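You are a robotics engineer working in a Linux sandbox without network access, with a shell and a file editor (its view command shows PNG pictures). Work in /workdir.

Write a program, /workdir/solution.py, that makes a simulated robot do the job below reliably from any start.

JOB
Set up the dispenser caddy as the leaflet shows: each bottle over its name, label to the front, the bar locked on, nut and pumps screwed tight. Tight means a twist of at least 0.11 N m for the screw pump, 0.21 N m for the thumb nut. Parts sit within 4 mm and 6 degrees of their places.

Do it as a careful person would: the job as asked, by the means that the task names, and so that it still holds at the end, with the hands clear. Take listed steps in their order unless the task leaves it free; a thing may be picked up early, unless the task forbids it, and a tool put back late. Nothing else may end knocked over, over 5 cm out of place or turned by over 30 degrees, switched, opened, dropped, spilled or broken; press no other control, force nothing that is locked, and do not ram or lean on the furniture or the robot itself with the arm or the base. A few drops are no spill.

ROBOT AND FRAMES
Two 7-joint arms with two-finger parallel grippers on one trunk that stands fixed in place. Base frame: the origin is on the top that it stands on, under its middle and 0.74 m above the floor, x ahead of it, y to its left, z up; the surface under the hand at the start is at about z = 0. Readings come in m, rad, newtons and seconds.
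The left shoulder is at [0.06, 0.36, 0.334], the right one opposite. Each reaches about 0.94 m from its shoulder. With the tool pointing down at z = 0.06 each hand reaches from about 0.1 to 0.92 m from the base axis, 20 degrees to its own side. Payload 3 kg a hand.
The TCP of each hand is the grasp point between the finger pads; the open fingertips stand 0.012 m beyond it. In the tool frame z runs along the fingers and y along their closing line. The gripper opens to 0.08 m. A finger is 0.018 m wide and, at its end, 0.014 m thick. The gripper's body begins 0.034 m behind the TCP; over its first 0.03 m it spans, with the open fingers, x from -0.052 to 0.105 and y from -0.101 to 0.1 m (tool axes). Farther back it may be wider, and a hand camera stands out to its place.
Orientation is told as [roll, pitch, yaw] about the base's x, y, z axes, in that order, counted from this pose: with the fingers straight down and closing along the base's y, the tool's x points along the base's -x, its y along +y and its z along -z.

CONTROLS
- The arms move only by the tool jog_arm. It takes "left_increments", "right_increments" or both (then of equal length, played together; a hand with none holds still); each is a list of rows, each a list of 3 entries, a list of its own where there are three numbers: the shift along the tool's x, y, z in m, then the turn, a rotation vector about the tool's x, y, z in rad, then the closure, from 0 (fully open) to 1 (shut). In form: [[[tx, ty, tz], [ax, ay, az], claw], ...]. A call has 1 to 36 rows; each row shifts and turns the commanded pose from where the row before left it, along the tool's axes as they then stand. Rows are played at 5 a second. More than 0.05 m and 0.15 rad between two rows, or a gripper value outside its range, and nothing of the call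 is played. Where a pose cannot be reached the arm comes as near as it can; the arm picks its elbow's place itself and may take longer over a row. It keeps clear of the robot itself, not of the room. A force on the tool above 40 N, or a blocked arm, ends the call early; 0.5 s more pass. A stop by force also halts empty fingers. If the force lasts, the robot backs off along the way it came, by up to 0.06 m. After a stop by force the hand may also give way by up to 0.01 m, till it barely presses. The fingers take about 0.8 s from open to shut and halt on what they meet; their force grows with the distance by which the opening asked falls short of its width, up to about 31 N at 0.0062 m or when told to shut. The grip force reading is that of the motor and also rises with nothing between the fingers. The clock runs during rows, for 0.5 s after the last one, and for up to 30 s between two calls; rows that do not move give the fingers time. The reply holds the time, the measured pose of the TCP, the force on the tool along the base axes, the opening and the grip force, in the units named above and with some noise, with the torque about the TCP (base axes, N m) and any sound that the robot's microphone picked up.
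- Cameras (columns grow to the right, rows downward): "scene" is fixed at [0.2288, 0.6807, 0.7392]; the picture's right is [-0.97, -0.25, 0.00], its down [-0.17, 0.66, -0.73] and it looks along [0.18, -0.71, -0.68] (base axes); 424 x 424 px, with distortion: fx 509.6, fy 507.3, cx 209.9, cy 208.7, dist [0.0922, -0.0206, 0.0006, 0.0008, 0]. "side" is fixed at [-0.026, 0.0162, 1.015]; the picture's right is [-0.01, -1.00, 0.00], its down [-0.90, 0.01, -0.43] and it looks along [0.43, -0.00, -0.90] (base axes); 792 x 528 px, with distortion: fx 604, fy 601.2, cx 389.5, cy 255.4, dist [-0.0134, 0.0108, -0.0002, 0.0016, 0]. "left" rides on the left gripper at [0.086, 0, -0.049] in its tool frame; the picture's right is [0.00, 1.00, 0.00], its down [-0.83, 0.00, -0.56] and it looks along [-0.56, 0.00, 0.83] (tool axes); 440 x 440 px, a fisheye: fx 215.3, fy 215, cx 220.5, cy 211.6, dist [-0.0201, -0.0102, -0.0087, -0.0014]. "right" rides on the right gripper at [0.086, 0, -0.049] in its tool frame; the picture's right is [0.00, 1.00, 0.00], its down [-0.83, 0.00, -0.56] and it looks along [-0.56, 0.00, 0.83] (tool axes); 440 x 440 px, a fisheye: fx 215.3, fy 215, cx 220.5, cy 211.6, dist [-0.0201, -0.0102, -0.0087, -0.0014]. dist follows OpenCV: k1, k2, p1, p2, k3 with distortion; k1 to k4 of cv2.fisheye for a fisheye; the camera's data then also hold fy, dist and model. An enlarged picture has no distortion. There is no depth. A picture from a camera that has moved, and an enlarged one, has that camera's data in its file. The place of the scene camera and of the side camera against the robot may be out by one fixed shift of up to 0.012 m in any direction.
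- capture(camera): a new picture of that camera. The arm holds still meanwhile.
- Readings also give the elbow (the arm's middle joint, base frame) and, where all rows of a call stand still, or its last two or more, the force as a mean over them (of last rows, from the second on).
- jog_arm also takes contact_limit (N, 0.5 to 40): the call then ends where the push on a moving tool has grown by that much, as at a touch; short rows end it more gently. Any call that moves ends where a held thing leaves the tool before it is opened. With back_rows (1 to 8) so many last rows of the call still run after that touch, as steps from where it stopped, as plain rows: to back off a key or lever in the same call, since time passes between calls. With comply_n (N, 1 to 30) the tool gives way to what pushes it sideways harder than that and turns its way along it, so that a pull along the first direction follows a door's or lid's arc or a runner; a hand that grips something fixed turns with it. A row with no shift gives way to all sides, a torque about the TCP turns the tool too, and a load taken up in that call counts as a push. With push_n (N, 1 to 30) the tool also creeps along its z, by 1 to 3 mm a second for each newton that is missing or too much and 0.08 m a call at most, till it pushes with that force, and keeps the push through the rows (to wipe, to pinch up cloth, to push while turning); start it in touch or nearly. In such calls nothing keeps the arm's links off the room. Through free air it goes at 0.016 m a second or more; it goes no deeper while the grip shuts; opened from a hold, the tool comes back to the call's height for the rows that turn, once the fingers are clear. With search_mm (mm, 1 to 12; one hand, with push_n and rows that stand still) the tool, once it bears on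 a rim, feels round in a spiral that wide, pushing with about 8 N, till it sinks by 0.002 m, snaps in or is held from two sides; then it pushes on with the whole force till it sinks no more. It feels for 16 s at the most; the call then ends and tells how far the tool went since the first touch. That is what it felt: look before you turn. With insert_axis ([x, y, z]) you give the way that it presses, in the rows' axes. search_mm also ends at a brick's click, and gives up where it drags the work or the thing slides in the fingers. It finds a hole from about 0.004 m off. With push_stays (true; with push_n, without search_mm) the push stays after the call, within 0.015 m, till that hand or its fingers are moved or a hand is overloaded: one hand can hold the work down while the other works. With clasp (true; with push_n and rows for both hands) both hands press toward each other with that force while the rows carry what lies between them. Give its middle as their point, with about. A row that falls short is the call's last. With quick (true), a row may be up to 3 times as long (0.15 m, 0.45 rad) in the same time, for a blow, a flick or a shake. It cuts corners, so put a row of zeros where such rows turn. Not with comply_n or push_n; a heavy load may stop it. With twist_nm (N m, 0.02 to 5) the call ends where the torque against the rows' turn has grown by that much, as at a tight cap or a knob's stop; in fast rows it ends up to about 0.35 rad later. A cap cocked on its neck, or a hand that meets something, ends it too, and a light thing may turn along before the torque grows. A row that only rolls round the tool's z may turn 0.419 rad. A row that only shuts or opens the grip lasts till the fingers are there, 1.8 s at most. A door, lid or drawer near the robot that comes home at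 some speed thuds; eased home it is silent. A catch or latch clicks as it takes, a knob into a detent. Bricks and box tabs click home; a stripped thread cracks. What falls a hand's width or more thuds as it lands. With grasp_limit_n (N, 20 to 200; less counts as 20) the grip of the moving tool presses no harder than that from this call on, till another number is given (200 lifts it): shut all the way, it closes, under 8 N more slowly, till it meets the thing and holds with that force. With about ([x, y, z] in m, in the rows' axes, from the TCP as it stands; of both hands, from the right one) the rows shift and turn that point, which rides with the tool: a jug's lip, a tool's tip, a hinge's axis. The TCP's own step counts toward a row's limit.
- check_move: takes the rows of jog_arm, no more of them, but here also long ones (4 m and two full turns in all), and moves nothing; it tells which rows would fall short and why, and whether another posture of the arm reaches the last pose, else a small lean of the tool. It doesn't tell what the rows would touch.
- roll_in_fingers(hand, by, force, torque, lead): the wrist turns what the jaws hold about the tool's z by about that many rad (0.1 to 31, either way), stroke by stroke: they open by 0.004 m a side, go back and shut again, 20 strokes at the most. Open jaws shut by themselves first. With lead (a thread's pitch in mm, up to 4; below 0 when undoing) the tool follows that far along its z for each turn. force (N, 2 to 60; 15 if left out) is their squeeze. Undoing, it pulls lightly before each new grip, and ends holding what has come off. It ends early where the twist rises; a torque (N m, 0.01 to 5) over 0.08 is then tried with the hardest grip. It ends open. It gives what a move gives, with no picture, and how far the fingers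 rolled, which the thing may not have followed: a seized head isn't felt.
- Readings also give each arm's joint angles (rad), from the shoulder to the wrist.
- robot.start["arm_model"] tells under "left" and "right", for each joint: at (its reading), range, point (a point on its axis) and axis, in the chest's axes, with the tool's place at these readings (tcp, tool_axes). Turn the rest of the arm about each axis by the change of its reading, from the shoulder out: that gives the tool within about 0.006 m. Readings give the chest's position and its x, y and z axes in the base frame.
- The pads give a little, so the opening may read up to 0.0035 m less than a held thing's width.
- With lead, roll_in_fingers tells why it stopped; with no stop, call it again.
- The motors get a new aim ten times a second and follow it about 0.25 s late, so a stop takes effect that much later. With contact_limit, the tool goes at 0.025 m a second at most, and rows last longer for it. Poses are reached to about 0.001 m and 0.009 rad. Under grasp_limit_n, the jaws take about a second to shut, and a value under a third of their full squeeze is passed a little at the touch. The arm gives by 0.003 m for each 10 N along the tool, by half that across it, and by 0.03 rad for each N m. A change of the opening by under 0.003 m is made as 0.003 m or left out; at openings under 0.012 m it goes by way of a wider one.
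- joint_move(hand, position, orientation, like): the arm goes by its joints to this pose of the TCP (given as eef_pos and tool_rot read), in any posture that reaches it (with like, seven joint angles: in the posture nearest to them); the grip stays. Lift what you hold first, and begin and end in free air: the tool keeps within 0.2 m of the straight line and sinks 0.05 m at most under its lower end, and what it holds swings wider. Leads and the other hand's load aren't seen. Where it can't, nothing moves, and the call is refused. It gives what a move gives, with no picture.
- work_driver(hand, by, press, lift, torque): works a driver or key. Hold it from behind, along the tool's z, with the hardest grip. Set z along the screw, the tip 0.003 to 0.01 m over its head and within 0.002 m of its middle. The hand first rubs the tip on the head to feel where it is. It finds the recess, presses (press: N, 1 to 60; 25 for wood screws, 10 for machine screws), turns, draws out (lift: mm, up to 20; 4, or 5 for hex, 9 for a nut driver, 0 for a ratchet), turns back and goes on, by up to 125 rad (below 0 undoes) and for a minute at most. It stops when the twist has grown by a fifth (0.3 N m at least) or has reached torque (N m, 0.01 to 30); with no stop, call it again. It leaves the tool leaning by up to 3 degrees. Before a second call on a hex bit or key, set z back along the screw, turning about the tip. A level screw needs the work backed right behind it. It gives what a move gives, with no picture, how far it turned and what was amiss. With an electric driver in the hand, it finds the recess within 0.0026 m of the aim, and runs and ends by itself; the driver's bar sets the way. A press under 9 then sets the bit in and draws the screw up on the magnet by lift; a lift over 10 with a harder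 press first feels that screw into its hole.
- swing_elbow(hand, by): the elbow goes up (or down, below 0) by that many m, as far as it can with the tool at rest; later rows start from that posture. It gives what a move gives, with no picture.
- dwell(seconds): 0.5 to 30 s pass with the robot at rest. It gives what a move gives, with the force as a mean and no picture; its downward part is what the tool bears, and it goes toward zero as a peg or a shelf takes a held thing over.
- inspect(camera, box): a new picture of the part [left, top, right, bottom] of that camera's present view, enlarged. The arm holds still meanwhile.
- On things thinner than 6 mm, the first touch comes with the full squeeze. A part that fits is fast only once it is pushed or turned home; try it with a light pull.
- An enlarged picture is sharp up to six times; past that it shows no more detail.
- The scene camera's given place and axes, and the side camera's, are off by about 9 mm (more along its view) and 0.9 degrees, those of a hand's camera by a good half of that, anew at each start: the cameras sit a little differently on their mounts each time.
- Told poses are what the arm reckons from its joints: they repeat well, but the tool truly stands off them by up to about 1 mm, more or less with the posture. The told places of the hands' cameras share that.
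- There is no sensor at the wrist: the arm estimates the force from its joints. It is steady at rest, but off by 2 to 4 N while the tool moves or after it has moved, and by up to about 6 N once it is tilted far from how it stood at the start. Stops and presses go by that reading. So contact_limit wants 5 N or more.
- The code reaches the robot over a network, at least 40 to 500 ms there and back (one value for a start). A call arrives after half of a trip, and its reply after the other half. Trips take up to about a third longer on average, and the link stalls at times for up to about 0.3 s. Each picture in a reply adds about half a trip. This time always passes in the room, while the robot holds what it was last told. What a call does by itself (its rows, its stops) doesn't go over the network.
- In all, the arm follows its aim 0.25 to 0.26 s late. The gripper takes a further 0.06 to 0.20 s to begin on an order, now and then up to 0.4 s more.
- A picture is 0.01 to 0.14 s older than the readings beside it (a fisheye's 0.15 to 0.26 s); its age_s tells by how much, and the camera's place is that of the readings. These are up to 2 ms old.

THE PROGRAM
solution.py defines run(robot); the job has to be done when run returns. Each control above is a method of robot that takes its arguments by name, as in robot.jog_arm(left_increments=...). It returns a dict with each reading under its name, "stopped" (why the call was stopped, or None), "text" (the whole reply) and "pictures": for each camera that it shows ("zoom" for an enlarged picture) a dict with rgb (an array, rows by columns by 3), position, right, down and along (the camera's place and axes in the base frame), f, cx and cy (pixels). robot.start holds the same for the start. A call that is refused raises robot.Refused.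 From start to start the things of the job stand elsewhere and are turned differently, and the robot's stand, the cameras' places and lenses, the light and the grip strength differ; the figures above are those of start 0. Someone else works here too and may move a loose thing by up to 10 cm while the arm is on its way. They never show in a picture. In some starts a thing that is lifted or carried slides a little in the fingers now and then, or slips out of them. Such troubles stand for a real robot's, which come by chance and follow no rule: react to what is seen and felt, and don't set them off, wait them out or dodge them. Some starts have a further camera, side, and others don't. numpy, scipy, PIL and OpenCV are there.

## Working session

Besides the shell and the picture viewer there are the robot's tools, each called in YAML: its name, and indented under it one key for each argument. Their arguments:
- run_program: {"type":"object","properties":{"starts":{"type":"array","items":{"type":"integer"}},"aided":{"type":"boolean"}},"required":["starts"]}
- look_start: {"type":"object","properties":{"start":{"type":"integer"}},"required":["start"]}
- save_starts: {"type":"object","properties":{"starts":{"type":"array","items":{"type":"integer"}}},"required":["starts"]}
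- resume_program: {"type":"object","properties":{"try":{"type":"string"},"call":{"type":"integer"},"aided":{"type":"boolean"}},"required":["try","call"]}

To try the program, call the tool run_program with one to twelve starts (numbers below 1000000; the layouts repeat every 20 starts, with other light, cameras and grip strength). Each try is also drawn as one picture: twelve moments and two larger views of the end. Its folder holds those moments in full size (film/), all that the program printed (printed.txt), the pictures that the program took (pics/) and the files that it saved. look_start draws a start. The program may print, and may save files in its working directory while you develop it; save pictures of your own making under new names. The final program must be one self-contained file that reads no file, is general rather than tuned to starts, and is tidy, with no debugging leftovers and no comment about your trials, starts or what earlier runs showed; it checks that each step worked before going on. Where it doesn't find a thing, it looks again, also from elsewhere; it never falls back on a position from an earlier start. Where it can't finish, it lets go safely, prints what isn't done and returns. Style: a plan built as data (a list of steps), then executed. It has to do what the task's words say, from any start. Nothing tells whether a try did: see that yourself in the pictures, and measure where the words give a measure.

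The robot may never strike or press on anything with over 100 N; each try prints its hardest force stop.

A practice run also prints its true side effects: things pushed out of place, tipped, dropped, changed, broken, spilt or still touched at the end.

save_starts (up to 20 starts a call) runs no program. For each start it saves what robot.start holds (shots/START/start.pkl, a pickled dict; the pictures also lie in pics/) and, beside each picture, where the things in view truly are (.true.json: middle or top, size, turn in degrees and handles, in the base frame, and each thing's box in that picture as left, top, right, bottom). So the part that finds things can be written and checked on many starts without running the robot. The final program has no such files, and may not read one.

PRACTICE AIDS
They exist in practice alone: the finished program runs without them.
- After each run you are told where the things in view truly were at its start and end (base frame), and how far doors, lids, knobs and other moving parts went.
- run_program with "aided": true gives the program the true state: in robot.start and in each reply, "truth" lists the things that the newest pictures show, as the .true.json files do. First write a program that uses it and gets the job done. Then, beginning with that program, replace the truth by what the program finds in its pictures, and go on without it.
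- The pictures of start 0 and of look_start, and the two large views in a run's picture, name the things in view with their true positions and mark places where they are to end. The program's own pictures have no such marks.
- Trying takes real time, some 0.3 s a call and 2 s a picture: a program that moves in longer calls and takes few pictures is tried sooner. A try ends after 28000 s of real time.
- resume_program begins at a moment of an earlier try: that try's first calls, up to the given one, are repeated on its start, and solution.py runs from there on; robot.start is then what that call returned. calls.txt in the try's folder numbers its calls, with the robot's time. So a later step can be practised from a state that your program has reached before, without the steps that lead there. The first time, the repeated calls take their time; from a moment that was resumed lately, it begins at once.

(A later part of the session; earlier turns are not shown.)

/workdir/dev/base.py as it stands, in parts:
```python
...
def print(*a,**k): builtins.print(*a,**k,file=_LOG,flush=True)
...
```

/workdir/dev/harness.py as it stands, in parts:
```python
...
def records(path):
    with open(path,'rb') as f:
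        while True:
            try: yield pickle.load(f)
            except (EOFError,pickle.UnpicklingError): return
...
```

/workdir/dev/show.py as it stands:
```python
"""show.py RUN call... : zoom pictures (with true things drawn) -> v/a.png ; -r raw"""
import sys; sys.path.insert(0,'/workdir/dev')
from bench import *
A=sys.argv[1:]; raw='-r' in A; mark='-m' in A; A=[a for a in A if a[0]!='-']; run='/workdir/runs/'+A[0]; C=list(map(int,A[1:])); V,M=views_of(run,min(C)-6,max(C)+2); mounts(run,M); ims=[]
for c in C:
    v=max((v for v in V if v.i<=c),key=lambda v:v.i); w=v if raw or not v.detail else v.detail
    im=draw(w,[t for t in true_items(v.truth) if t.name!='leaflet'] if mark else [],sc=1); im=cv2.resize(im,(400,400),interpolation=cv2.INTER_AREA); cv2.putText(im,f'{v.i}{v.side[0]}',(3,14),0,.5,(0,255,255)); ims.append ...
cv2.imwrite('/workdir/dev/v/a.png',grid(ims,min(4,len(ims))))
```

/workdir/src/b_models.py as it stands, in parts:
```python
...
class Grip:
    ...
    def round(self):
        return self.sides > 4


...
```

```bash
cd /workdir/dev && cat > calls.py <<'EOF'
import sys,numpy as np
from harness import records
np.set_printoptions(precision=4,suppress=True,linewidth=220)
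run,a,b=sys.argv[1],int(sys.argv[2]),int(sys.argv[3])
for i,(n,k,r) in enumerate(records(f'../runs/{run}/calls.pkl')):
    if i>b: break
    if i>=a and n not in('check_move','inspect','capture'):
        h=k.get('hand') or ('left' if 'left_increments' in k else 'right' if 'right_increments' in k else h)
        rows=k.get(h+'_increments')
        print(i,n,h[0],len(rows) if rows else '',{x:y for x,y in k.items() if 'incr' not in x and x not in('like','position','orientation','hand')},r.get(h+'_eef_pos'),r.get(h+'_tool_rot'),'F',r.get(h+'_contact_force'),'T',r.get(h+'_wrist_torque'),'w',r.get(h+'_gripper_width'),r.get(h+'_finger_force'),(r.get('stopped') or '')[:40])
    elif n=='jog_arm': h='left' if 'left_increments' in k else 'right'
    elif 'hand' in k: h=k['hand']
EOF
OMP_NUM_THREADS=1 python3 calls.py 036_start25 499 540; OMP_NUM_THREADS=1 python3 show.py 036_start25 519 531 530 540
```

```text
499 jog_arm l 16 {'contact_limit': 12} [0.3591, 0.0018, 0.1219] [0.0, 0.0, 0.007] F [0.1, -0.7, 1.6] T [-0.12, 0.08, -0.11] w 0.0403 0.0 
500 jog_arm l 2 {} [0.3594, 0.0016, 0.1227] [0.0, 0.0, 0.016] F [0.3, -0.7, 1.4] T [0.02, 0.16, -0.12] w 0.0403 0.1 
501 jog_arm l 2 {} [0.3605, 0.0012, 0.1228] [0.0, 0.0, 0.016] F [-0.1, -0.1, 1.5] T [-0.15, -0.04, -0.17] w 0.0403 0.0 
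502 jog_arm l 1 {'grasp_limit_n': 200} [0.3605, 0.0011, 0.1228] [-0.002, 0.0, 0.018] F [-0.1, -0.7, 1.6] T [-0.12, -0.09, -0.19] w 0.0294 32.8 
503 dwell l  {'seconds': 0.6} [0.3605, 0.0011, 0.1228] [-0.002, 0.0, 0.018] F [-0.1, -0.8, 1.8] T [-0.12, -0.09, -0.18] w 0.0294 33.0 
504 jog_arm l 35 {'twist_nm': 0.37} [0.3583, 0.001, 0.1221] [-0.002, -0.004, -3.129] F [-4.5, -3.0, 1.3] T [-0.13, 0.07, -0.07] w 0.0294 33.4 
505 jog_arm l 1 {'grasp_limit_n': 200} [0.3579, 0.0011, 0.122] [-0.002, 0.0, -3.128] F [0.4, -1.5, 0.9] T [-0.1, 0.1, -0.15] w 0.0403 0.1 
506 dwell l  {'seconds': 0.6} [0.3579, 0.0012, 0.1219] [-0.002, 0.0, -3.128] F [0.4, -1.5, 0.8] T [-0.1, 0.09, -0.14] w 0.0403 0.0 
507 jog_arm l 14 {'contact_limit': 12} [0.36, 0.0013, 0.1923] [0.0, 0.0, -3.128] F [0.3, -1.5, -1.9] T [0.01, 0.13, -0.23] w 0.0403 0.0 
508 dwell l  {'seconds': 0.6} [0.3599, 0.0013, 0.1921] [-0.002, 0.0, -3.128] F [0.3, -1.4, -2.0] T [0.01, 0.13, -0.23] w 0.0403 0.0 
513 jog_arm l 1 {'grasp_limit_n': 200} [0.3599, 0.0014, 0.1921] [-0.002, 0.0, -3.128] F [0.2, -1.4, -2.0] T [0.0, 0.12, -0.23] w 0.0403 0.0 
514 dwell l  {'seconds': 0.6} [0.3599, 0.0013, 0.1921] [-0.002, 0.0, -3.128] F [0.2, -1.6, -2.0] T [0.02, 0.12, -0.23] w 0.0403 0.0 
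515 joint_move l  {} [0.36, 0.0013, 0.1927] [-0.003, 0.0, -3.131] F [1.0, -2.1, 0.6] T [0.03, 0.3, -0.16] w 0.0403 0.1 
516 joint_move l  {} [0.3596, 0.0014, 0.1922] [0.001, -0.003, -0.002] F [2.0, -0.9, 1.6] T [-0.02, 0.3, -0.08] w 0.0403 0.1 
517 dwell l  {'seconds': 0.6} [0.3596, 0.0014, 0.1922] [0.001, -0.003, -0.004] F [2.0, -0.9, 1.4] T [-0.03, 0.3, -0.08] w 0.0403 0.1 
520 jog_arm l 16 {'contact_limit': 12} [0.3602, 0.0017, 0.1212] [-0.002, 0.005, 0.005] F [1.8, -2.6, 0.8] T [0.14, 0.27, -0.07] w 0.0403 0.1 
521 jog_arm l 2 {} [0.3606, 0.0007, 0.1225] [0.002, -0.004, 0.005] F [1.2, -2.2, 1.3] T [0.11, 0.17, -0.04] w 0.0403 0.1 
522 jog_arm l 2 {} [0.3605, 0.0017, 0.1211] [-0.002, 0.005, -0.003] F [1.8, -2.6, 1.4] T [0.14, 0.25, -0.05] w 0.0403 0.1 
523 jog_arm l 1 {'grasp_limit_n': 200} [0.3599, 0.0011, 0.1214] [-0.002, 0.005, -0.003] F [2.8, -5.4, 1.3] T [-0.02, 0.27, -0.22] w 0.0294 32.6 
524 dwell l  {'seconds': 0.6} [0.3599, 0.0011, 0.1214] [-0.002, 0.005, -0.003] F [2.9, -5.3, 1.5] T [-0.02, 0.29, -0.22] w 0.0294 33.0 
525 jog_arm l 35 {'twist_nm': 0.37} [0.3583, 0.0012, 0.1209] [-0.002, 0.0, -3.138] F [-4.3, -1.8, 2.8] T [-0.09, 0.11, -0.2] w 0.0294 32.6 
526 jog_arm l 1 {'grasp_limit_n': 200} [0.358, 0.0037, 0.1206] [0.005, 0.007, -3.135] F [-0.1, 7.1, 2.1] T [-0.36, 0.09, -0.05] w 0.0392 0.0 
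527 dwell l  {'seconds': 0.6} [0.358, 0.0037, 0.1206] [0.005, 0.007, -3.135] F [0.0, 7.0, 2.0] T [-0.37, 0.09, -0.04] w 0.0392 0.0 
528 jog_arm l 15 {'contact_limit': 12} [0.3586, 0.0017, 0.1206] [0.002, -0.002, 3.138] F [-2.1, -4.6, -5.2] T [-0.07, -0.12, -0.19] w 0.0409 1.0 stopped in row 3 (left hand): the force 
529 dwell l  {'seconds': 0.6} [0.3587, 0.0016, 0.1207] [0.0, -0.002, 3.14] F [-1.4, -3.4, -6.4] T [-0.09, -0.16, -0.19] w 0.0406 1.6 
534 jog_arm l 1 {'grasp_limit_n': 200} [0.3587, 0.0016, 0.1206] [0.0, -0.002, 3.14] F [-1.2, -3.4, -6.6] T [-0.09, -0.17, -0.19] w 0.0406 1.4 
535 dwell l  {'seconds': 0.6} [0.3587, 0.0016, 0.1206] [0.0, -0.002, 3.14] F [-1.4, -3.4, -6.6] T [-0.08, -0.18, -0.19] w 0.0406 1.7 
536 jog_arm l 2 {} [0.3602, 0.0021, 0.1662] [0.035, -0.021, -3.142] F [1.4, -0.7, -15.3] T [-1.44, 0.74, -0.25] w 0.0403 0.0 
537 joint_move l  {} [0.3593, 0.0018, 0.1653] [0.035, -0.021, -3.138] F [2.1, -2.5, -15.9] T [-1.26, 0.79, -0.16] w 0.0403 0.0 
538 joint_move l  {} [0.3595, -0.0046, 0.1917] [0.0, 0.0, 0.035] F [-0.2, -1.9, 1.1] T [-0.01, 0.06, -0.04] w 0.0403 0.0 
539 dwell l  {'seconds': 0.6} [0.3595, -0.0046, 0.1916] [0.0, 0.0, 0.033] F [-0.3, -1.7, 1.2] T [-0.03, 0.05, -0.04] w 0.0403 0.1 
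```

View /workdir/dev/v/a.png

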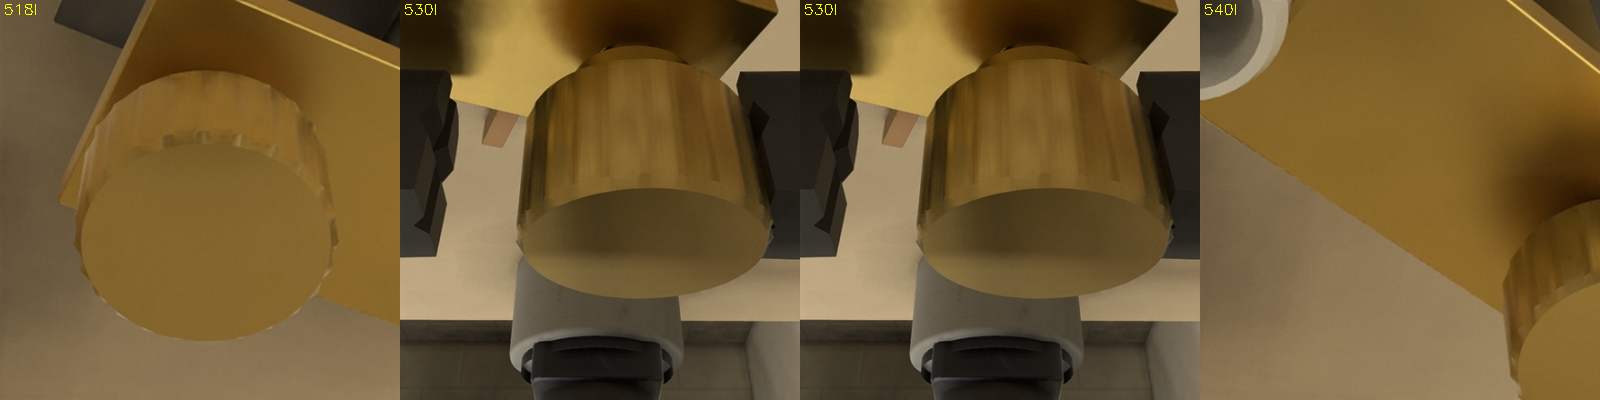

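```bash
cd /workdir/dev && cat > hooks.py <<'EOF'
import sys,glob,numpy as np
from harness import records
tot={}
for p in sorted(glob.glob('../runs/0[23]*/calls.pkl')):
    R=[(n,k,{a:b for a,b in r.items() if a not in('pictures','truth')}) for n,k,r in records(p)]
    for i,(n,k,r) in enumerate(R):
        if n=='jog_arm' and 'grasp_limit_n' in k and i>2 and i+2<len(R) and 'refused' not in r:
            h='left' if 'left_increments' in k else 'right'
            n0,k0,r0=R[i-1]
            if n0=='jog_arm' and h+'_increments' in k0 and k0[h+'_increments'][-1][2]==1 and k[h+'_increments'][-1][2]<1 and 'refused' not in R[i+2][2]:
                kind=('nut' if 'twist_nm' in k0 else 'put' if 'contact_limit' in k0 else 'turn')
                tot[kind]=tot.get(kind,0)+1
                w=r[h+'_gripper_width']; want=0.08*(1-k[h+'_increments'][-1][2])
                d=np.subtract(r[h+'_eef_pos'],r0[h+'_eef_pos'])
                if R[i+2][2].get('stopped') or abs(w-want)>0.0006 or np.linalg.norm(d)>.0018:
                    print(p[8:19],i,kind,h,'w',w,round(want,4),'d',(d*1e3).round(1),r0[h+'_contact_force'],r[h+'_contact_force'],R[i+2][2].get(h+'_contact_force'),(R[i+2][2].get('stopped') or '')[:20])
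print(tot)
EOF
OMP_NUM_THREADS=1 python3 hooks.py
```

```text
024_start13 470 put right w 0.0568 0.057 d [-0.5  0.7  1.7] [0.7, 0.7, 1.5] [-0.7, -0.4, 2.0] [0.3, -1.1, 0.5] stopped in row 2 (ri
030_start0/ 499 turn left w 0.0409 0.0409 d [1.9 0.2 0. ] [-2.4, 1.0, -0.6] [-0.4, -1.4, 0.3] [-0.4, -0.8, -1.6] 
030_start1/ 478 turn left w 0.0408 0.0407 d [-2.4  0.7 -0.9] [2.3, 1.5, 0.5] [0.7, -0.2, -0.1] [1.0, -0.2, -1.0] 
030_start1/ 684 turn left w 0.0405 0.0404 d [-1.2  0.7 -1.2] [2.4, 0.8, -0.2] [0.4, -1.1, -2.7] [1.0, -0.1, -2.5] 
030_start17 1166 turn right w 0.0405 0.0404 d [ 0.3 -1.1 -1.4] [2.5, 0.9, 3.0] [0.2, -0.8, -0.6] [1.3, -0.1, -0.7] 
030_start17 1347 turn right w 0.0405 0.0404 d [-0.3 -0.6 -1.7] [2.0, 1.3, 2.3] [1.6, 0.0, -0.5] [1.7, 0.2, -2.0] 
030_start19 423 put left w 0.039 0.0401 d [ 1.2 -0.7  0.9] [-1.0, -1.0, 3.0] [2.5, -5.5, 6.6] [-0.6, 0.1, 0.4] 
030_start19 759 put right w 0.012 0.0116 d [ 0.   0.3 -3.5] [-0.2, -1.1, 1.3] [-1.3, 0.4, 0.9] [-1.8, 1.0, -0.3] 
030_start7/ 788 turn right w 0.0405 0.0405 d [ 0.  -1.2 -1.7] [0.4, 0.2, 2.8] [0.9, -0.1, -0.5] [-0.3, -0.5, 0.4] 
031_start0/ 1056 turn left w 0.0403 0.0403 d [-0.4  0.2 -1.8] [0.6, -2.1, 1.3] [2.4, -1.4, -0.2] [1.9, -1.1, -2.7] 
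031_start0/ 1204 turn right w 0.0406 0.0406 d [-0.6 -0.2 -1.7] [0.8, 2.0, 3.8] [-0.9, 0.5, 2.4] [-0.8, 0.0, 1.0] 
031_start0/ 1266 turn right w 0.0403 0.0403 d [ 0.1 -0.5 -1.8] [-2.2, 1.7, 5.5] [-0.4, 0.5, 2.3] [0.6, 1.0, 0.4] 
031_start19 785 turn right w 0.0405 0.0404 d [-0.3 -0.5 -2.3] [0.0, -2.1, 4.9] [-0.9, -1.0, 1.1] [2.3, -0.7, 0.7] 
031_start4/ 179 put left w 0.0569 0.0569 d [-0.2  0.1 -2.1] [-2.2, 0.0, 2.7] [-2.0, 0.0, 0.0] [-0.5, -1.8, -0.5] 
031_start4/ 500 nut right w 0.0409 0.041 d [ 2.   0.2 -0.2] [-2.6, -0.8, 1.3] [1.8, 0.6, 0.7] [0.6, 2.4, 0.1] 
031_start8/ 719 nut left w 0.0398 0.0406 d [-0.6 -2.2 -0.2] [5.5, 0.6, -0.7] [2.8, -8.7, -0.7] [0.5, 4.6, -1.9] stopped in row 4 (le
036_start25 526 nut left w 0.0392 0.0404 d [-0.3  2.5 -0.3] [-4.3, -1.8, 2.8] [-0.1, 7.1, 2.1] [-2.1, -4.6, -5.2] stopped in row 3 (le
036_start25 836 turn left w 0.0406 0.0404 d [ 0.1  0.  -1.9] [-0.4, -2.2, 4.0] [1.0, -0.9, 1.3] [0.6, -2.5, -1.0] 
036_start26 1070 turn right w 0.0406 0.0404 d [ 0.9 -0.5 -2. ] [0.6, 3.1, 3.5] [-0.3, 1.2, 1.1] [1.0, 0.8, -1.2] 
036_start31 698 nut left w 0.0409 0.0407 d [2.  0.  0.2] [-3.3, 0.9, 2.4] [0.1, 0.8, 1.7] [1.1, 2.7, -0.4] 
036_start32 815 turn right w 0.0405 0.0405 d [-0.1  0.1 -2. ] [-1.1, -1.1, 4.3] [0.2, -2.3, 1.3] [-0.1, -2.0, 1.0] 
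036_start34 1027 turn right w 0.0403 0.0405 d [-0.7 -1.5 -0.9] [-3.1, 1.4, 5.5] [-1.7, 0.1, 0.9] [-0.4, -0.3, -0.1] 
{'put': 294, 'turn': 451, 'nut': 205}
```

```bash
cd /workdir && awk '{n=substr($0,2,4)+0} n>=375 && n<=470' runs/036_start35/log.txt | grep -v "label\|confirm" | cut -c1-200
```

```text
[ 377   591  702]    > jog_arm l [0.3792, -0.0604, 0.1353] [-0.3, -0.6, -0.2] stopped in row 12 (left hand): CONTACT
[ 381   596  706]  refit nut s0.8 m0.96 o0.52 d [  5.9 -12.1  -6.6] [ 4.6 -0.4 -1.9] [385.3 -73.6 120.2] y-31 t4.3 err[  5.2 -12.4  -6.3] dy-168 T2
[ 381   596  707]  refit caddy s0.7 m0.79 o0.71 d [-0.3 -0.1  0. ] [0. 0. 0.] [375.5  49.4   0. ] y-89 t0.0 err[-0.5 -0.6  1. ] dy0 T0
[ 385   606  719] SET nut True z -2.6 on caddy
[ 400   624  740]  locate nut v2 s0.2 m0.90 o0.45 sc4 [369.2 -48.  105.2] y-41 t0.0 err[ 0.2 -0.  -2.3] dy-166 T27
[ 403   624  753] PICK nut left spot[ 0.  0. 17.] z[ 0.  0. -1.] x[-1.  0.  0.] out [ 0.  0. 30.]
[ 409   646  757]  refit nut s-0.0 m0.94 o0.50 d [ 0.1 -0.1  0. ] [0. 0. 0.] [369.3 -48.1 105.2] y-41 t0.0 err[ 0.3 -0.1 -2.3] dy-166 T27
[ 421   662  771]  refit nut s0.9 m0.95 o0.68 d [-0.8 -5.9  4.1] [-36.8   1.2  -2.7] [376.9 -67.5 155.1] y-91 t36.9 err[-0.8 -0.2  0.5] dy-169 T26
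[ 421   662  771]  refit caddy s0.8 m0.84 o0.74 d [ 0.1 -0.1  0. ] [ 0.  0. -0.] [375.   50.5   0. ] y-89 t0.0 err[-1.   0.5  1. ] dy0 T0
[ 425   669  778]  refit nut s0.5 m0.96 o0.68 d [0.3 1.  0.5] [ 0.4  0.  -0. ] [377.3 -60.9 128.1] y-89 t0.4 err[-0.7  1.   0.6] dy-170 T11
[ 425   669  778]  refit caddy s0.7 m0.77 o0.83 d [0.2 1.3 0. ] [0. 0. 0.] [375.3  51.9   0. ] y-89 t0.0 err[-0.7  1.9  1. ] dy0 T0
[ 429   674  784]    > jog_arm l [0.379, -0.0637, 0.133] [-3.7, 0.0, -0.5] stopped in row 11 (left hand): CONTACT
[ 433   679  787]  refit nut s0.5 m0.95 o0.67 d [-0.1 -0.   0.5] [ 0.3  0.  -0. ] [378.3 -60.  127.4] y-89 t0.2 err[-0.7  0.9  0.9] dy-170 T10
[ 433   679  787]  refit caddy s0.7 m0.78 o0.83 d [-0.3 -0.3  0. ] [ 0.  0. -0.] [375.   51.6   0. ] y-89 t0.0 err[-1.   1.6  1. ] dy0 T0
[ 436   682  792]    > jog_arm l [0.3804, -0.0639, 0.1331] [-3.2, 0.2, -1.2] stopped in row 11 (left hand): CONTACT
[ 440   687  796]  refit nut s0.5 m0.96 o0.69 d [-0.1 -0.1  0.1] [ 0.  0. -0.] [379.8 -59.7 127. ] y-89 t0.2 err[-1.2  1.3  0.5] dy-170 T10
[ 440   687  796]  refit caddy s0.7 m0.77 o0.81 d [-0.2  0.1  0. ] [ 0.   0.  -0.1] [375.   51.9   0. ] y-89 t0.0 err[-1.   1.9  1. ] dy0 T0
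[ 444   692  801]    > jog_arm l [0.3793, -0.0627, 0.1335] [-3.0, 0.3, -0.1] stopped in row 10 (left hand): CONTACT
[ 448   697  805]  refit nut s0.4 m0.96 o0.73 d [-0.1 -0.3  0.5] [0.3 0.  0. ] [378.6 -58.4 127.5] y-89 t0.4 err[-0.4  0.5  1. ] dy-170 T10
[ 448   697  805]  refit caddy s0.7 m0.76 o0.83 d [-0.1 -0.1  0. ] [0. 0. 0.] [375.1  51.7   0. ] y-89 t0.0 err[-0.9  1.7  1. ] dy0 T0
[ 452   701  811]    > jog_arm l [0.3769, -0.0624, 0.1334] [-2.8, 0.7, -0.4] stopped in row 11 (left hand): CONTACT
[ 456   706  814]  refit nut s0.4 m0.95 o0.78 d [0.2 0.4 0.3] [ 2.9 -0.1 -4. ] [376.7 -58.3 126.8] y-92 t3.0 err[-0.3  1.1  1.3] dy-174 T10
[ 456   706  814]  refit caddy s0.7 m0.78 o0.81 d [-0.1 -0.1  0. ] [ 0.  0. -0.] [375.2  51.7   0. ] y-89 t0.0 err[-0.8  1.7  1. ] dy0 T0
[ 460   710  821]    > jog_arm l [0.3769, -0.0657, 0.1278] [-1.3, -3.2, -1.0] stopped in row 15 (left hand): CONTACT
[ 464   717  826]  refit nut s0.5 m0.96 o0.69 d [-0.4  0.1  0.4] [ 0.3  0.  -0. ] [375.8 -60.3 127.3] y-88 t0.2 err[-1.2  0.7  0.8] dy-170 T10
[ 464   717  826]  refit caddy s0.7 m0.79 o0.81 d [-0.7  0.1  0. ] [ 0.   0.  -0.1] [374.6  52.    0. ] y-89 t0.0 err[-1.4  2.   1. ] dy0 T0
[ 468   721  833]    > jog_arm l [0.3773, -0.066, 0.1276] [-1.5, 0.0, -0.3] stopped in row 15 (left hand): CONTACT
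```

```bash
cd /workdir && awk '{n=substr($0,2,4)+0} n>=345 && n<=381' runs/036_start35/log.txt | grep -v "label\|confirm" | cut -c1-200; awk '{n=substr($0,2,4)+0} n>=470 && n<=760' runs/036_start35/log.txt | grep -v "label\|confirm\|refit caddy\|CONTACT" | cut -c1-170 | awk 'NR%1==0' | grep -v "refit nut.*T1[01]$" | head -50; cd dev; OMP_NUM_THREADS=1 python3 calls.py 031_start8 716 745
```

```text
[ 351   556  656]  refit nut s0.9 m0.90 o0.59 d [-1.3 -0.7  0. ] [0. 0. 0.] [ 296.5 -219.8    0. ] y-15 t0.0 err[-1.5  0.2 -0.5] dy-167 T0
[ 362   572  672]  refit nut s0.3 m0.78 o0.57 d [-0.1 -0.3  0.3] [ 0.  0. -0.] [377.6 -62.3 151. ] y-29 t0.3 err[-1.3  0.7  0.5] dy-167 T0
[ 362   572  672]  refit caddy s0.7 m0.79 o0.74 d [-0.3 -1.   0. ] [0. 0. 0.] [375.6  49.8   0. ] y-89 t0.0 err[-0.4 -0.2  1. ] dy-0 T0
[ 366   576  679]  refit nut s0.4 m0.79 o0.57 d [ 0.  -0.2  0.4] [ 0.  0. -0.] [377.6 -62.2 127.3] y-29 t0.5 err[-0.4 -0.1  0.8] dy-167 T0
[ 366   576  679]  refit caddy s0.7 m0.80 o0.70 d [ 0.2 -0.2  0. ] [0.  0.  0.2] [375.7  49.6   0. ] y-89 t0.0 err[-0.3 -0.4  1. ] dy0 T0
[ 370   581  689]    > jog_arm l [0.3775, -0.0611, 0.1336] [-0.5, -1.5, -1.2] stopped in row 14 (left hand): CONTACT
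[ 374   587  693]  refit nut s0.5 m0.82 o0.44 d [ 0.   0.1 -0.5] [-0. -0. -0.] [378.4 -62.1 127.1] y-29 t0.3 err[-0.7 -0.  -0.4] dy-166 T2
[ 374   587  694]  refit caddy s0.7 m0.78 o0.71 d [-0. -0.  0.] [ 0.  0. -0.] [375.7  49.5   0. ] y-89 t0.0 err[-0.3 -0.5  1. ] dy0 T0
[ 377   591  702]    > jog_arm l [0.3792, -0.0604, 0.1353] [-0.3, -0.6, -0.2] stopped in row 12 (left hand): CONTACT
[ 381   596  706]  refit nut s0.8 m0.96 o0.52 d [  5.9 -12.1  -6.6] [ 4.6 -0.4 -1.9] [385.3 -73.6 120.2] y-31 t4.3 err[  5.2 -12.4  -6.3] dy-168 T2
[ 381   596  707]  refit caddy s0.7 m0.79 o0.71 d [-0.3 -0.1  0. ] [0. 0. 0.] [375.5  49.4   0. ] y-89 t0.0 err[-0.5 -0.6  1. ] dy0 T0
[ 524   791  908] SET nut False z 15.7 on caddy
[ 525   794  918] ## trouble: the nut cannot be put down
[ 554   843  969]  refit nut s0.3 m0.95 o0.62 d [-0.1  0.1  0.1] [-0. -0. -0.] [378.6 -61.9 127.2] y151 t0.2 err[ 0.6 -0.9  0.7] dy-165 T8
[ 562   854  982]  refit nut s0.3 m0.95 o0.63 d [0.1 0.1 0.1] [-0. -0. -0.] [379.3 -61.6 126.7] y151 t0.1 err[ 0.3 -0.6  1.2] dy-165 T7
[ 569   863  992]  refit nut s0.3 m0.95 o0.57 d [ 0.2 -0.1 -0. ] [ 0. -0. -0.] [380.2 -61.2 127. ] y151 t0.1 err[ 1.2 -1.2  0.5] dy-165 T7
[ 575   871 1001]  refit nut s0.3 m0.95 o0.65 d [0.2 0.1 0.1] [-0. -0. -0.] [379.2 -60.3 127.4] y151 t0.4 err[ 0.1 -0.3  0.9] dy-165 T7
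[ 583   882 1013]  refit nut s0.3 m0.95 o0.66 d [ 0.4 -0.2 -0.1] [-0. -0. -0.] [377.5 -60.7 127.1] y151 t0.4 err[ 0.4 -0.7  0.6] dy-165 T7
[ 591   891 1026]  refit nut s0.3 m0.95 o0.66 d [ 0.4  0.1 -0.1] [-0. -0. -0.] [376.4 -62.6 127.1] y151 t0.3 err[ 0.4 -0.5  0.6] dy-165 T7
[ 599   901 1038]  refit nut s0.3 m0.95 o0.68 d [ 0.4 -0.1 -0.1] [-0. -0.  0.] [378.9 -63.6 126.6] y151 t0.1 err[ 0.9 -0.6  1.1] dy-165 T7
[ 606   909 1050]  refit nut s0.3 m0.95 o0.65 d [ 0.3  0.  -0.1] [ 0. -0.  0.] [379.1 -62.7 126.5] y152 t0.1 err[ 0.  -0.7  1. ] dy-164 T7
[ 614   919 1062]  refit nut s0.2 m0.95 o0.68 d [ 0.6 -0.1 -0.2] [-0. -0. -0.] [381.5 -59.5 126.9] y152 t0.0 err[ 0.5 -0.5  0.4] dy-164 T7
[ 622   929 1074]  refit nut s0.3 m0.95 o0.70 d [ 0.4 -0.3 -0.2] [-0. -0. -0.] [378.8 -59.3 127.2] y151 t0.2 err[ 0.8 -0.3  0.7] dy-165 T7
[ 630   940 1087]  refit nut s0.4 m0.95 o0.67 d [ 0.2 -0.2 -0.2] [-0. -0.  0.] [375.5 -60.4 127.3] y152 t0.2 err[ 0.6 -0.4  0.8] dy-164 T7
[ 637   948 1099]  refit nut s0.4 m0.95 o0.63 d [ 0.3  0.  -0. ] [0. 0. 0.] [375.3 -64.1 126.8] y151 t0.0 err[ 0.3 -0.1  0.3] dy-165 T7
[ 645   958 1111]  refit nut s0.3 m0.95 o0.69 d [ 0.3 -0.2 -0.2] [-0.  0.  0.] [379.3 -65.2 126.4] y151 t0.0 err[ 0.3 -0.2  0.9] dy-165 T7
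[ 651   965 1121]  refit nut s0.2 m0.95 o0.65 d [ 0.5 -0.1 -0.2] [-0. -0. -0.] [381.3 -63.4 126.7] y151 t0.0 err[ 0.3 -0.4  0.2] dy-165 T7
[ 651   965 1121] SET nut False z 15.9 on caddy
[ 652   968 1132] ## trouble: the nut cannot be put down
[ 678  1014 1192]  refit nut s0.5 m0.95 o0.70 d [ 0.4  0.  -0.2] [ 0. -0.  0.] [378.5 -61.4 150.9] y151 t0.2 err[ 0.5 -0.4  1.4] dy-164 T7
[ 682  1019 1199]  refit nut s0.3 m0.95 o0.65 d [-0.  -0.1  0.1] [-0. -0.  0.] [377.6 -61.7 127.1] y151 t0.3 err[ 0.6 -0.7  0.6] dy-164 T7
[ 690  1031 1214]  refit nut s0.3 m0.95 o0.63 d [ 0.1 -0.   0.1] [ 0. -0. -0.] [377.7 -60.9 127.1] y151 t0.3 err[0.7 0.  0.6] dy-164 T7
[ 698  1040 1227]  refit nut s0.3 m0.94 o0.67 d [-0.  -0.1  0.1] [-0. -0.  0.] [379.8 -60.5 127.2] y151 t0.3 err[ 0.8 -0.5  0.7] dy-164 T7
[ 706  1050 1241]  refit nut s0.3 m0.95 o0.65 d [ 0.2 -0.   0. ] [0. 0. 0.] [378.  -59.1 127.1] y151 t0.2 err[ 1.  -1.1  0.6] dy-164 T7
[ 714  1061 1256]  refit nut s0.3 m0.95 o0.62 d [0.3 0.1 0. ] [-0.  0. -0.] [377.1 -59.6 127.2] y151 t0.3 err[ 1.  -0.6  0.7] dy-164 T7
[ 722  1071 1270]  refit nut s0.4 m0.95 o0.67 d [ 0.  -0.2 -0. ] [ 0. -0. -0.] [375.7 -62.  127. ] y151 t0.3 err[ 0.7 -1.1  0.5] dy-164 T7
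[ 730  1081 1282]  refit nut s0.3 m0.95 o0.68 d [ 0. -0.  0.] [-0. -0. -0.] [377.1 -62.8 127.5] y151 t0.3 err[ 1.2 -0.9  1. ] dy-164 T7
[ 738  1090 1295]  refit nut s0.3 m0.94 o0.67 d [ 0.2 -0.1 -0.1] [-0. -0.  0.] [379.2 -63.4 126.7] y151 t0.3 err[ 1.2 -0.3  1.2] dy-164 T7
[ 746  1100 1307]  refit nut s0.2 m0.95 o0.67 d [ 0.2 -0.   0. ] [-0. -0.  0.] [380.8 -60.4 127. ] y151 t0.3 err[ 0.8 -0.4  0.5] dy-164 T7
[ 754  1110 1320]  refit nut s0.3 m0.94 o0.65 d [ 0.3 -0.2 -0.1] [-0. -0. -0.] [378.1 -58.4 127.3] y151 t0.3 err[ 1.  -0.4  0.8] dy-164 T7
716 jog_arm l 1 {'grasp_limit_n': 200} [0.3777, 0.0863, 0.1197] [0.005, -0.004, -0.148] F [1.0, -0.1, -1.2] T [0.02, 0.1, 0.05] w 0.0296 41.8 
717 dwell l  {'seconds': 0.6} [0.3777, 0.0863, 0.1197] [0.005, -0.004, -0.148] F [1.1, 0.0, -1.2] T [0.04, 0.1, 0.05] w 0.0296 42.1 
718 jog_arm l 35 {'twist_nm': 0.37} [0.3787, 0.086, 0.1191] [0.002, 0.0, 3.0] F [5.5, 0.6, -0.7] T [-0.4, 0.36, -0.05] w 0.0296 41.8 
719 jog_arm l 1 {'grasp_limit_n': 200} [0.3781, 0.0838, 0.1189] [-0.003, -0.002, 2.993] F [2.8, -8.7, -0.7] T [0.2, 0.3, -0.03] w 0.0398 0.1 
720 dwell l  {'seconds': 0.6} [0.3781, 0.0838, 0.1189] [-0.003, -0.002, 2.993] F [2.9, -8.6, -0.8] T [0.19, 0.31, -0.03] w 0.0398 0.0 
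721 jog_arm l 15 {'contact_limit': 12} [0.377, 0.088, 0.1263] [-0.005, -0.004, 2.997] F [0.5, 4.6, -1.9] T [-0.13, 0.23, 0.05] w 0.0411 1.6 stopped in row 4 (left hand): the force 
722 dwell l  {'seconds': 0.6} [0.3771, 0.088, 0.1263] [-0.005, -0.004, 2.997] F [0.5, 4.6, -1.9] T [-0.13, 0.22, 0.06] w 0.0411 1.5 
727 jog_arm l 1 {'grasp_limit_n': 200} [0.3771, 0.088, 0.1263] [-0.005, -0.004, 2.997] F [0.6, 4.6, -2.0] T [-0.13, 0.21, 0.05] w 0.041 1.9 
728 dwell l  {'seconds': 0.6} [0.3771, 0.0879, 0.1263] [-0.005, -0.004, 2.997] F [0.6, 4.6, -1.9] T [-0.14, 0.22, 0.04] w 0.041 1.8 
729 jog_arm l 3 {} [0.4378, 0.0863, 0.1267] [-0.004, -0.002, 2.997] F [2.6, 0.1, -1.0] T [-0.15, 0.28, 0.02] w 0.0407 0.0 
730 joint_move l  {} [0.4707, 0.0397, 0.1605] [-0.001, 0.003, -1.698] F [2.3, 0.9, -0.3] T [-0.11, 0.35, -0.12] w 0.0407 0.0 
731 joint_move l  {} [0.3767, 0.0932, 0.19] [-0.002, 0.002, -0.117] F [0.8, -1.0, -2.0] T [0.15, 0.05, -0.06] w 0.0407 0.1 
732 dwell l  {'seconds': 0.6} [0.3768, 0.0931, 0.1901] [-0.002, 0.002, -0.12] F [0.9, -1.0, -2.0] T [0.14, 0.07, -0.04] w 0.0407 0.1 
735 jog_arm l 16 {'contact_limit': 12} [0.3745, 0.0942, 0.1206] [-0.002, 0.002, -0.12] F [0.9, 0.6, 0.4] T [-0.09, 0.09, 0.09] w 0.0407 0.1 
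736 jog_arm l 2 {} [0.3747, 0.0935, 0.12] [0.005, -0.003, -0.112] F [1.6, -1.0, 0.5] T [-0.02, 0.21, 0.01] w 0.0407 0.0 
737 jog_arm l 2 {} [0.3745, 0.0935, 0.1189] [-0.004, -0.005, -0.12] F [1.4, -0.9, -0.1] T [-0.07, 0.14, 0.01] w 0.0407 0.0 
738 jog_arm l 1 {'grasp_limit_n': 200} [0.3744, 0.0937, 0.1198] [-0.004, -0.005, -0.12] F [2.8, 1.3, 1.3] T [-0.19, 0.21, -0.04] w 0.0298 41.8 
739 dwell l  {'seconds': 0.6} [0.3744, 0.0937, 0.1198] [-0.004, -0.005, -0.122] F [2.8, 1.4, 1.3] T [-0.19, 0.21, -0.06] w 0.0298 41.8 
740 jog_arm l 35 {'twist_nm': 0.37} [0.3761, 0.0936, 0.1195] [-0.004, 0.005, 3.028] F [6.8, 3.4, 0.1] T [-0.04, 0.31, 0.01] w 0.0298 42.3 
741 jog_arm l 1 {'grasp_limit_n': 200} [0.3771, 0.0936, 0.1192] [-0.002, -0.005, 3.028] F [1.0, 0.5, -2.2] T [-0.01, 0.09, -0.06] w 0.0408 0.0 
742 dwell l  {'seconds': 0.6} [0.3771, 0.0937, 0.1192] [-0.002, -0.005, 3.028] F [0.9, 0.4, -2.2] T [0.0, 0.09, -0.04] w 0.0408 0.1 
743 jog_arm l 15 {'contact_limit': 12} [0.3746, 0.0939, 0.1897] [-0.002, -0.005, 3.028] F [0.1, -0.3, -1.2] T [-0.06, 0.01, -0.15] w 0.0408 0.0 
744 dwell l  {'seconds': 0.6} [0.3747, 0.0938, 0.1895] [-0.002, -0.005, 3.028] F [0.1, -0.3, -1.1] T [-0.05, 0.01, -0.17] w 0.0408 0.0 
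```

```bash
cd /workdir && cat src/c_vision.py
```

```text
# ---------------------------------------------------------------- pictures

# Each material is a line through colours: red and blue against green, and brightness,
# all as logarithms and counted from the colour of the table.
PALETTE = {
    'table': [(0.01, -0.02, -0.8), (0, 0, -0.2), (-0.01, 0.015, 0.25)],
    'dark': [(-0.03, 0.10, -1.9), (-0.045, 0.13, -0.6)],
    'white': [(-0.04, 0.07, -0.3), (-0.06, 0.10, 0.1), (-0.09, 0.16, 0.45)],
    'green': [(-0.2, -0.1, -0.9), (-0.5, -0.1, -1.2), (-0.3, 0.04, -0.55), (-0.19, 0.15, 0.0)],
    'brown': [(0.3, -0.2, -1.9), (0.42, -0.45, -1.2), (0.27, -0.15, -0.75), (0.18, 0.02, -0.5), (0.04, 0.14, -0.05)],
    'wood': [(0.11, -0.08, -0.1), (0.17, -0.22, -0.55), (0.16, -0.27, -1.1)],
    'brass': [(0.16, -0.62, -0.9), (0.08, -0.42, -0.3), (0.03, -0.33, 0.35), (-0.1, -0.15, 0.6), (-0.12, 0.15, 0.85)],
}
COLOUR_SPREAD = np.array([0.035, 0.045, 0.2], np.float32)
TABLE_POINTS = np.array([(x, y, 0) for x in np.arange(0.12, 0.5, 0.008) for y in np.arange(-0.52, 0.62, 0.008)])


def classify(colours):
    """For each material, how likely each colour belongs to it."""
    colours, distances = colours / COLOUR_SPREAD, []
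    for line in PALETTE.values():
        line, pieces = np.array(line, np.float32) / COLOUR_SPREAD, []
        for a, b in zip(line, line[1:]):
            share = np.clip((colours - a) @ (b - a) / ((b - a) @ (b - a)), 0, 1)
            pieces.append(np.linalg.norm(colours - a - share[..., None] * (b - a), axis=-1))
        distances.append(np.min(pieces, 0))
    odds = np.exp(-2 * (distances - np.min(distances, 0)))
    likely = dict(zip(PALETTE, odds / odds.sum(0)))
    likely['brown'] = likely['brown'] + 0.8 * likely['wood']
    likely['pale'] = likely['white'] + 0.87 * likely['table']
    likely['print'] = 1 - likely['table']
    return likely


def sample(image, pixels):
    pixels = pixels.astype(np.float32)
    return cv2.remap(image, pixels[..., 0], pixels[..., 1], cv2.INTER_LINEAR, borderMode=cv2.BORDER_REPLICATE)


class Camera:
    """How a hand's camera truly sits against its told pose, and the colours that it has shown for the table."""

    def __init__(self):
        self.error, self.table = np.eye(4), []


class View:
    """A picture with its camera. Screens are parts of the robot in its way; detail is an enlarged part of it."""

    def __init__(self, picture, camera, screens):
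        self.rgb = np.asarray(picture['rgb'], np.float32)
        axes = np.c_[picture['right'], picture['down'], picture['along']]
        self.told = frame(picture['position'], Rotation.from_matrix(axes).as_matrix())
        self.focal = np.array([picture['f'], picture.get('fy', picture['f'])], float)
        self.centre = np.array([picture['cx'], picture['cy']], float)
        self.size = np.array(self.rgb.shape[1::-1])
        self.fisheye = picture['dist'] if picture.get('model') == 'fisheye' else None
        self.camera, self.screens, self.detail = camera, screens, None

    @property
    def pose(self):
        return self.told @ self.camera.error

    @property
    def eye(self):
        return self.pose[:3, 3]

    @cached_property
    def smooth(self):
        return cv2.GaussianBlur(np.log(self.rgb + 30), (0, 0), 0.7)

    @cached_property
    def materials(self):
        logs = np.log(cv2.GaussianBlur(self.rgb, (0, 0), 0.7) + 6)
        colours = np.dstack([logs[..., 0] - logs[..., 1], logs[..., 2] - logs[..., 1], logs.mean(2)])
        points = TABLE_POINTS[self.sees(TABLE_POINTS)]
        if len(points) > 500:
            table = sample(colours, self.project(points)[None])[0]
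            alike = np.abs(table[:, :2] - np.median(table[:, :2], 0)).sum(1)
            self.camera.table.append(np.median(table[alike <= np.median(alike)], 0))
        return classify(colours - np.median(self.camera.table, 0))

    def pixels(self, local):
        """Pixels of points in the camera's frame."""
        off = np.hypot(local[..., 0], local[..., 1]) + 1e-12
        if self.fisheye is None:
            bent = off / np.maximum(local[..., 2], 1e-4)
        else:
            angle = np.minimum(np.arctan2(off, local[..., 2]), 1.3)
            bent = angle * (1 + sum(k * angle ** (2 * i + 2) for i, k in enumerate(self.fisheye)))
        return self.centre + self.focal * local[..., :2] * (bent / off)[..., None]

    def project(self, points):
        return self.pixels(apply(inverse(self.pose), points))

    def shows(self, pixels):
        inside = ((pixels >= 3) & (pixels <= self.size - 4)).all(-1)
        if self.fisheye is not None:
            inside &= np.linalg.norm(pixels - self.centre, axis=-1) < self.size[0] / 2 - 5
        return inside

    def sees(self, points, things=()):
        """Which points are in the picture and behind neither these things nor the robot."""
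        return (self.shows(self.project(points)) & unhidden(self.eye, points, things)
                & unhidden(self.eye, points, self.screens, 0.001))


# ------------------------------------------------------------- silhouettes


class Window:
    """A small pinhole picture of a ball of space: what each pixel gains if a new thing explains it.

    A pixel gains 1 where it has the new thing's colour and nothing known accounts for that, and
    loses 1 where it shows the table or a known thing that the new thing would have to hide.
    """

    def __init__(self, view, scene, colours, centre=None, radius=np.inf, size=112):
        axes, half = view.pose[:3, :3], 1.55
        distance = 0.4 if centre is None else np.linalg.norm(centre - view.eye)
        if distance > 1.3 * radius:
            forward = unit(centre - view.eye)
            right = unit(np.cross(axes[:, 1], forward))
            axes, half = np.c_[right, np.cross(forward, right), forward], radius / np.sqrt(distance ** 2 - radius ** 2)
        self.pose, self.size, self.focal = frame(view.eye, axes), size, size / 2 / half
        line = (np.arange(size) - (size - 1) / 2) / self.focal
        local = unit(np.dstack(np.meshgrid(line, line) + (np.ones((size, size)),)))
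        self.rays = local @ axes.T
        pixels = view.pixels(self.rays @ view.pose[:3, :3])
        seen = {name: sample(image, pixels) for name, image in view.materials.items()}
        explained, self.depth = self.explain(seen, scene, view.screens)
        inside = np.clip((view.size[0] / 2 - 5 - np.linalg.norm(pixels - view.centre, axis=-1)) / 25, 0, 1)
        inside[[0, -1]] = inside[:, [0, -1]] = 0
        self.seen = np.dstack([seen[colour] for colour in colours])
        self.fresh = (self.seen - explained[..., None]) * inside[..., None]
        self.area = local[..., 2] ** 3 * 0.3 * distance / self.focal ** 2 * inside
        self.limit = np.where(self.fresh > 0, np.inf, self.depth[..., None])

    def explain(self, seen, scene, screens):
        """How well the known scene accounts for each pixel, and the depth of the thing that does."""
        eye, rays = self.pose[:3, 3], self.rays.reshape(-1, 3)
        ground = eye - rays * eye[2] / np.minimum(rays[:, 2:], -1e-3)
        explained = np.where(scene.on_table(ground), seen['table'].ravel(), 1.0)
        depth = np.full(len(rays), np.inf)
        for thing in scene.things + screens:
            own_eye, own_rays = apply(inverse(thing.pose), eye), rays @ thing.pose[:3, :3]
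            for solid in thing.shape.solids:
                entry = solid.entry(own_eye, own_rays, 0.001 if solid.colour else 0.002)
                hit = entry < np.inf
                fits = seen[solid.colour].ravel()[hit] if solid.colour not in (None, 'print') else 1.0
                explained[hit] = np.maximum(explained[hit], fits)
                depth[hit] = np.minimum(depth[hit], entry[hit])
        return explained.reshape(self.size, -1), depth.reshape(self.size, -1)

    def project(self, points):
        local = apply(inverse(self.pose), points)
        return (self.size - 1) / 2 + self.focal * local[..., :2] / np.maximum(local[..., 2:], 0.004)

    def paint(self, shape, pose):
        """The shape's silhouette: rows, columns and layers of colour, and the depth at each."""
        eye, patches = apply(inverse(pose), self.pose[:3, 3]), []
        for depth, solid in sorted(((np.linalg.norm(s.middle - eye), s) for s in shape.solids), key=lambda r: -r[0]):
            depth += 0.5 * solid.radius
            patches.append((solid.corners, (depth, shape.colours.index(solid.colour))))
            if solid.colour == 'pale':
                heights = solid.corners @ pose[2, :3]
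                patches.append((solid.corners[heights > heights.max() - 0.006], (depth, shape.colours.index('white'))))
        patches += [(hole, (0, 0)) for hole in shape.holes]
        pixels = (3 * self.project(apply(pose, np.vstack([patch[0] for patch in patches])))).round().astype(np.int32)
        fine, first = np.zeros((3 * self.size, 3 * self.size, 2), np.float32), 0
        for corners, paint in patches:
            cv2.fillConvexPoly(fine, cv2.convexHull(pixels[first:first + len(corners)]), paint)
            first += len(corners)
        canvas = fine[::3, ::3]
        rows, columns = np.nonzero(canvas[..., 0] > 0)
        depths, layers = canvas[rows, columns].T
        return (rows, columns, layers.astype(int)), depths

    def tally(self, shape, pose):
        """Over the part of a silhouette that is not hidden: the gain, the area of the right colour, the whole area."""
        spot, depths = self.paint(shape, pose)
        area = self.area[spot[:2]] * (depths < self.limit[spot])
        return area @ self.fresh[spot], area @ self.seen[spot], area.sum()


def seeds(shape, rests, views, scene, count=20000):
    """Promising poses: ways to rest (any way at all, if none are given) laid on pixels of the shape's colour."""
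    random = np.random.default_rng(0)
    marks = [(point, shape.colours.index(solid.colour)) for solid in shape.solids for point in solid.skin(shape.spacing)]
    points, layers = map(np.array, zip(*[marks[i] for i in random.permutation(len(marks))[:48]]))
    windows = [Window(view, scene, shape.colours, size=400) for view in views]
    spots = [window.rays[(window.fresh[..., 0] > 0.5) & (window.rays[..., 2] < -0.2)] for window in windows]
    spots = np.vstack([np.c_[rays, np.tile(view.eye, (len(rays), 1))] for rays, view in zip(spots, views)])
    if not len(spots):
        return []
    weight = -spots[:, 2] ** 3
    rays, eyes = np.split(spots[random.choice(len(spots), count, p=weight / weight.sum())], 2, axis=1)
    anchors = random.choice(points[layers == 0], count)
    if rests:
        ways = np.array(rests)[random.integers(len(rests), size=count)]
        axes = Rotation.from_rotvec(random.uniform(0, TURN, (count, 1)) * Z).as_matrix() @ ways[:, :3, :3]
        anchors = np.einsum('nij,nj->ni', axes, anchors)
        heights = anchors[:, 2] + ways[:, 2, 3]
    else:
        axes = Rotation.from_quat(random.normal(size=(count, 4))).as_matrix()
        anchors = np.einsum('nij,nj->ni', axes, anchors)
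        heights = random.uniform(0, 0.14, count)
    origins = eyes + rays * ((heights - eyes[:, 2]) / rays[:, 2])[:, None] - anchors
    placed = np.einsum('nij,kj->nki', axes, points) + origins[:, None]
    score = np.where(scene.on_table(origins) & (placed[..., 2].min(1) > -0.004), 0.0, -np.inf)
    for window in windows:
        pixels = np.clip(window.project(placed).round().astype(int), 0, window.size - 1)
        spot = pixels[..., 1], pixels[..., 0], layers
        shown = np.linalg.norm(placed - window.pose[:3, 3], axis=2) + 0.01 < window.limit[spot]
        score += (window.fresh[spot] * shown).mean(1)
    chosen = []
    for i in np.argsort(-score)[:600]:
        if score[i] > 0 and all(np.abs(placed[i] - placed[k]).max() > 0.006 + 0.15 * shape.radius for k in chosen):
            chosen.append(i)
    return [frame(origins[i], axes[i]) for i in chosen[:40]]


# ------------------------------------------------------------------- edges

MODEL_ERROR = 0.0003


def visible_edges(view, thing, scene):
    """The edges that a view shows: pixels, normals, which are outlines, and how a step of the thing moves them."""
    points, along, outline = thing.shape.edges(apply(inverse(thing.pose), view.eye))
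    points, along = apply(thing.pose, points), along @ thing.pose[:3, :3].T
    keep = view.sees(points, scene.things) & (np.abs(np.sum(unit(points - view.eye) * along, 1)) < 0.96)
    points, pixels = points[keep], view.project(points[keep])
    normals = unit(view.project(points + 1e-4 * along[keep]) - pixels)[:, ::-1] * [-1, 1]
    slope = np.array([np.sum((view.project(points + 1e-6 * axis) - pixels) * normals, 1) for axis in np.eye(3)]).T / 1e-6
    return pixels, normals, outline[keep], np.c_[slope, np.cross(points - thing.middle, slope)]


def edges_across(view, pixels, normals, reach):
    """For each half pixel along the normals: its offset, and the contrast where there is an edge."""
    offsets = np.arange(-reach - 1, reach + 1.25, 0.5)
    line = pixels[:, None] + offsets[None, :, None] * normals[:, None]
    tangents = (normals[:, ::-1] * [1, -1])[:, None]
    profile = np.mean([sample(view.smooth, line + k * tangents) for k in (-2, -1, 0, 1, 2)], 0)
    contrast = np.linalg.norm(profile[:, 2:] - profile[:, :-2], axis=2)
    before, here, after = contrast[:, :-2], contrast[:, 1:-1], contrast[:, 2:]
    exact = offsets[2:-2] + 0.25 * np.clip((after - before) / np.maximum(2 * here - before - after, 1e-6), -1, 1)
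    return exact, np.where((here >= before) & (here > after), here, 0)


def clarity(contrast):
    return np.clip((contrast - 0.015) / 0.06, 0, 1)


def scan_edges(thing, views, scene, freedom):
    """Move a thing within its freedom to where the most of its outline lies near edges."""
    scans, reach = [], 40
    for view in views:
        pixels, normals, outline, jacobian = visible_edges(view, thing, scene)
        chosen = np.flatnonzero(outline)[::1 + outline.sum() // 150]
        if len(chosen) > 2:
            edges = clarity(edges_across(view, pixels[chosen], normals[chosen], reach)[1])
            scans.append((edges.astype(np.float32), jacobian[chosen] @ freedom))
    random, best = np.random.default_rng(0), np.zeros((1, 6))
    for scale in (0.7, 0.4, 0.25, 0.15, 0.08) if scans else ():
        trials = np.vstack([best, best[random.integers(len(best), size=500)] + scale * random.normal(size=(500, 6))])
        trials, hits = trials * freedom.any(0), []
        for edges, jacobian in scans:
            spread = 1.2 + 0.5 * scale * np.median(np.linalg.norm(jacobian, axis=1))
            nearness = np.exp(-0.5 * (np.arange(-int(3 * spread), int(3 * spread) + 1) / spread) ** 2)
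            near = np.minimum(cv2.filter2D(edges, -1, nearness[None], borderType=cv2.BORDER_CONSTANT), 1)
            near[:, [0, -1]] = 0
            columns = np.clip(2 * (trials @ jacobian.T + reach) + 0.5, 0, 4 * reach).astype(int)
            hits.append(near[np.arange(len(near)), columns])
        best = trials[np.argsort(0.03 * np.sum(trials ** 2, 1) - np.hstack(hits).mean(1))[:30]]
    thing.pose = nudged(thing.pose, freedom @ best[0], thing.middle)


def fit_edges(thing, views, scene, freedom):
    """Move a thing within its freedom onto the edges in the views.

    Returns the share of its outline that was found, and the information on its six coordinates.
    """
    start, views = thing.pose, views + [view.detail for view in views if view.detail]
    scan_edges(thing, views, scene, freedom)
    for reach, crease_weight in ((3, 0), (2.5, 0.3), (2, 0.3), (2, 0.3)):
        information, pull, found = np.zeros((6, 6)), np.zeros(6), [np.zeros(3)]
        for view in views:
            pixels, normals, outline, jacobian = visible_edges(view, thing, scene)
            if len(pixels) > 2:
                variance = 5 * (1 + np.sum((MODEL_ERROR * jacobian[:, :3]) ** 2, 1))
                offsets, contrast = edges_across(view, pixels, normals, reach)
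                merit = contrast / (contrast + 0.1) * np.exp(-0.7 * (offsets / reach) ** 2)
                likeliest = np.arange(len(pixels)), merit.argmax(1)
                offset, clear = offsets[likeliest], clarity(contrast[likeliest])
                weight = clear * np.where(outline, 1, crease_weight) / (1 + (2 * offset / reach) ** 2) ** 2 / variance
                information += jacobian.T @ (jacobian * weight[:, None])
                pull += jacobian.T @ (weight * offset)
                found.append((clear * np.exp(-0.5 * (offset / 1.2) ** 2))[outline])
        drift = np.linalg.pinv(freedom) @ step_between(start, thing.pose, apply(start, thing.shape.middle))
        step = freedom @ np.linalg.solve(freedom.T @ information @ freedom + np.eye(6), freedom.T @ pull - drift)
        thing.pose = nudged(thing.pose, step, thing.middle)
    return np.concatenate(found).mean(), information
```

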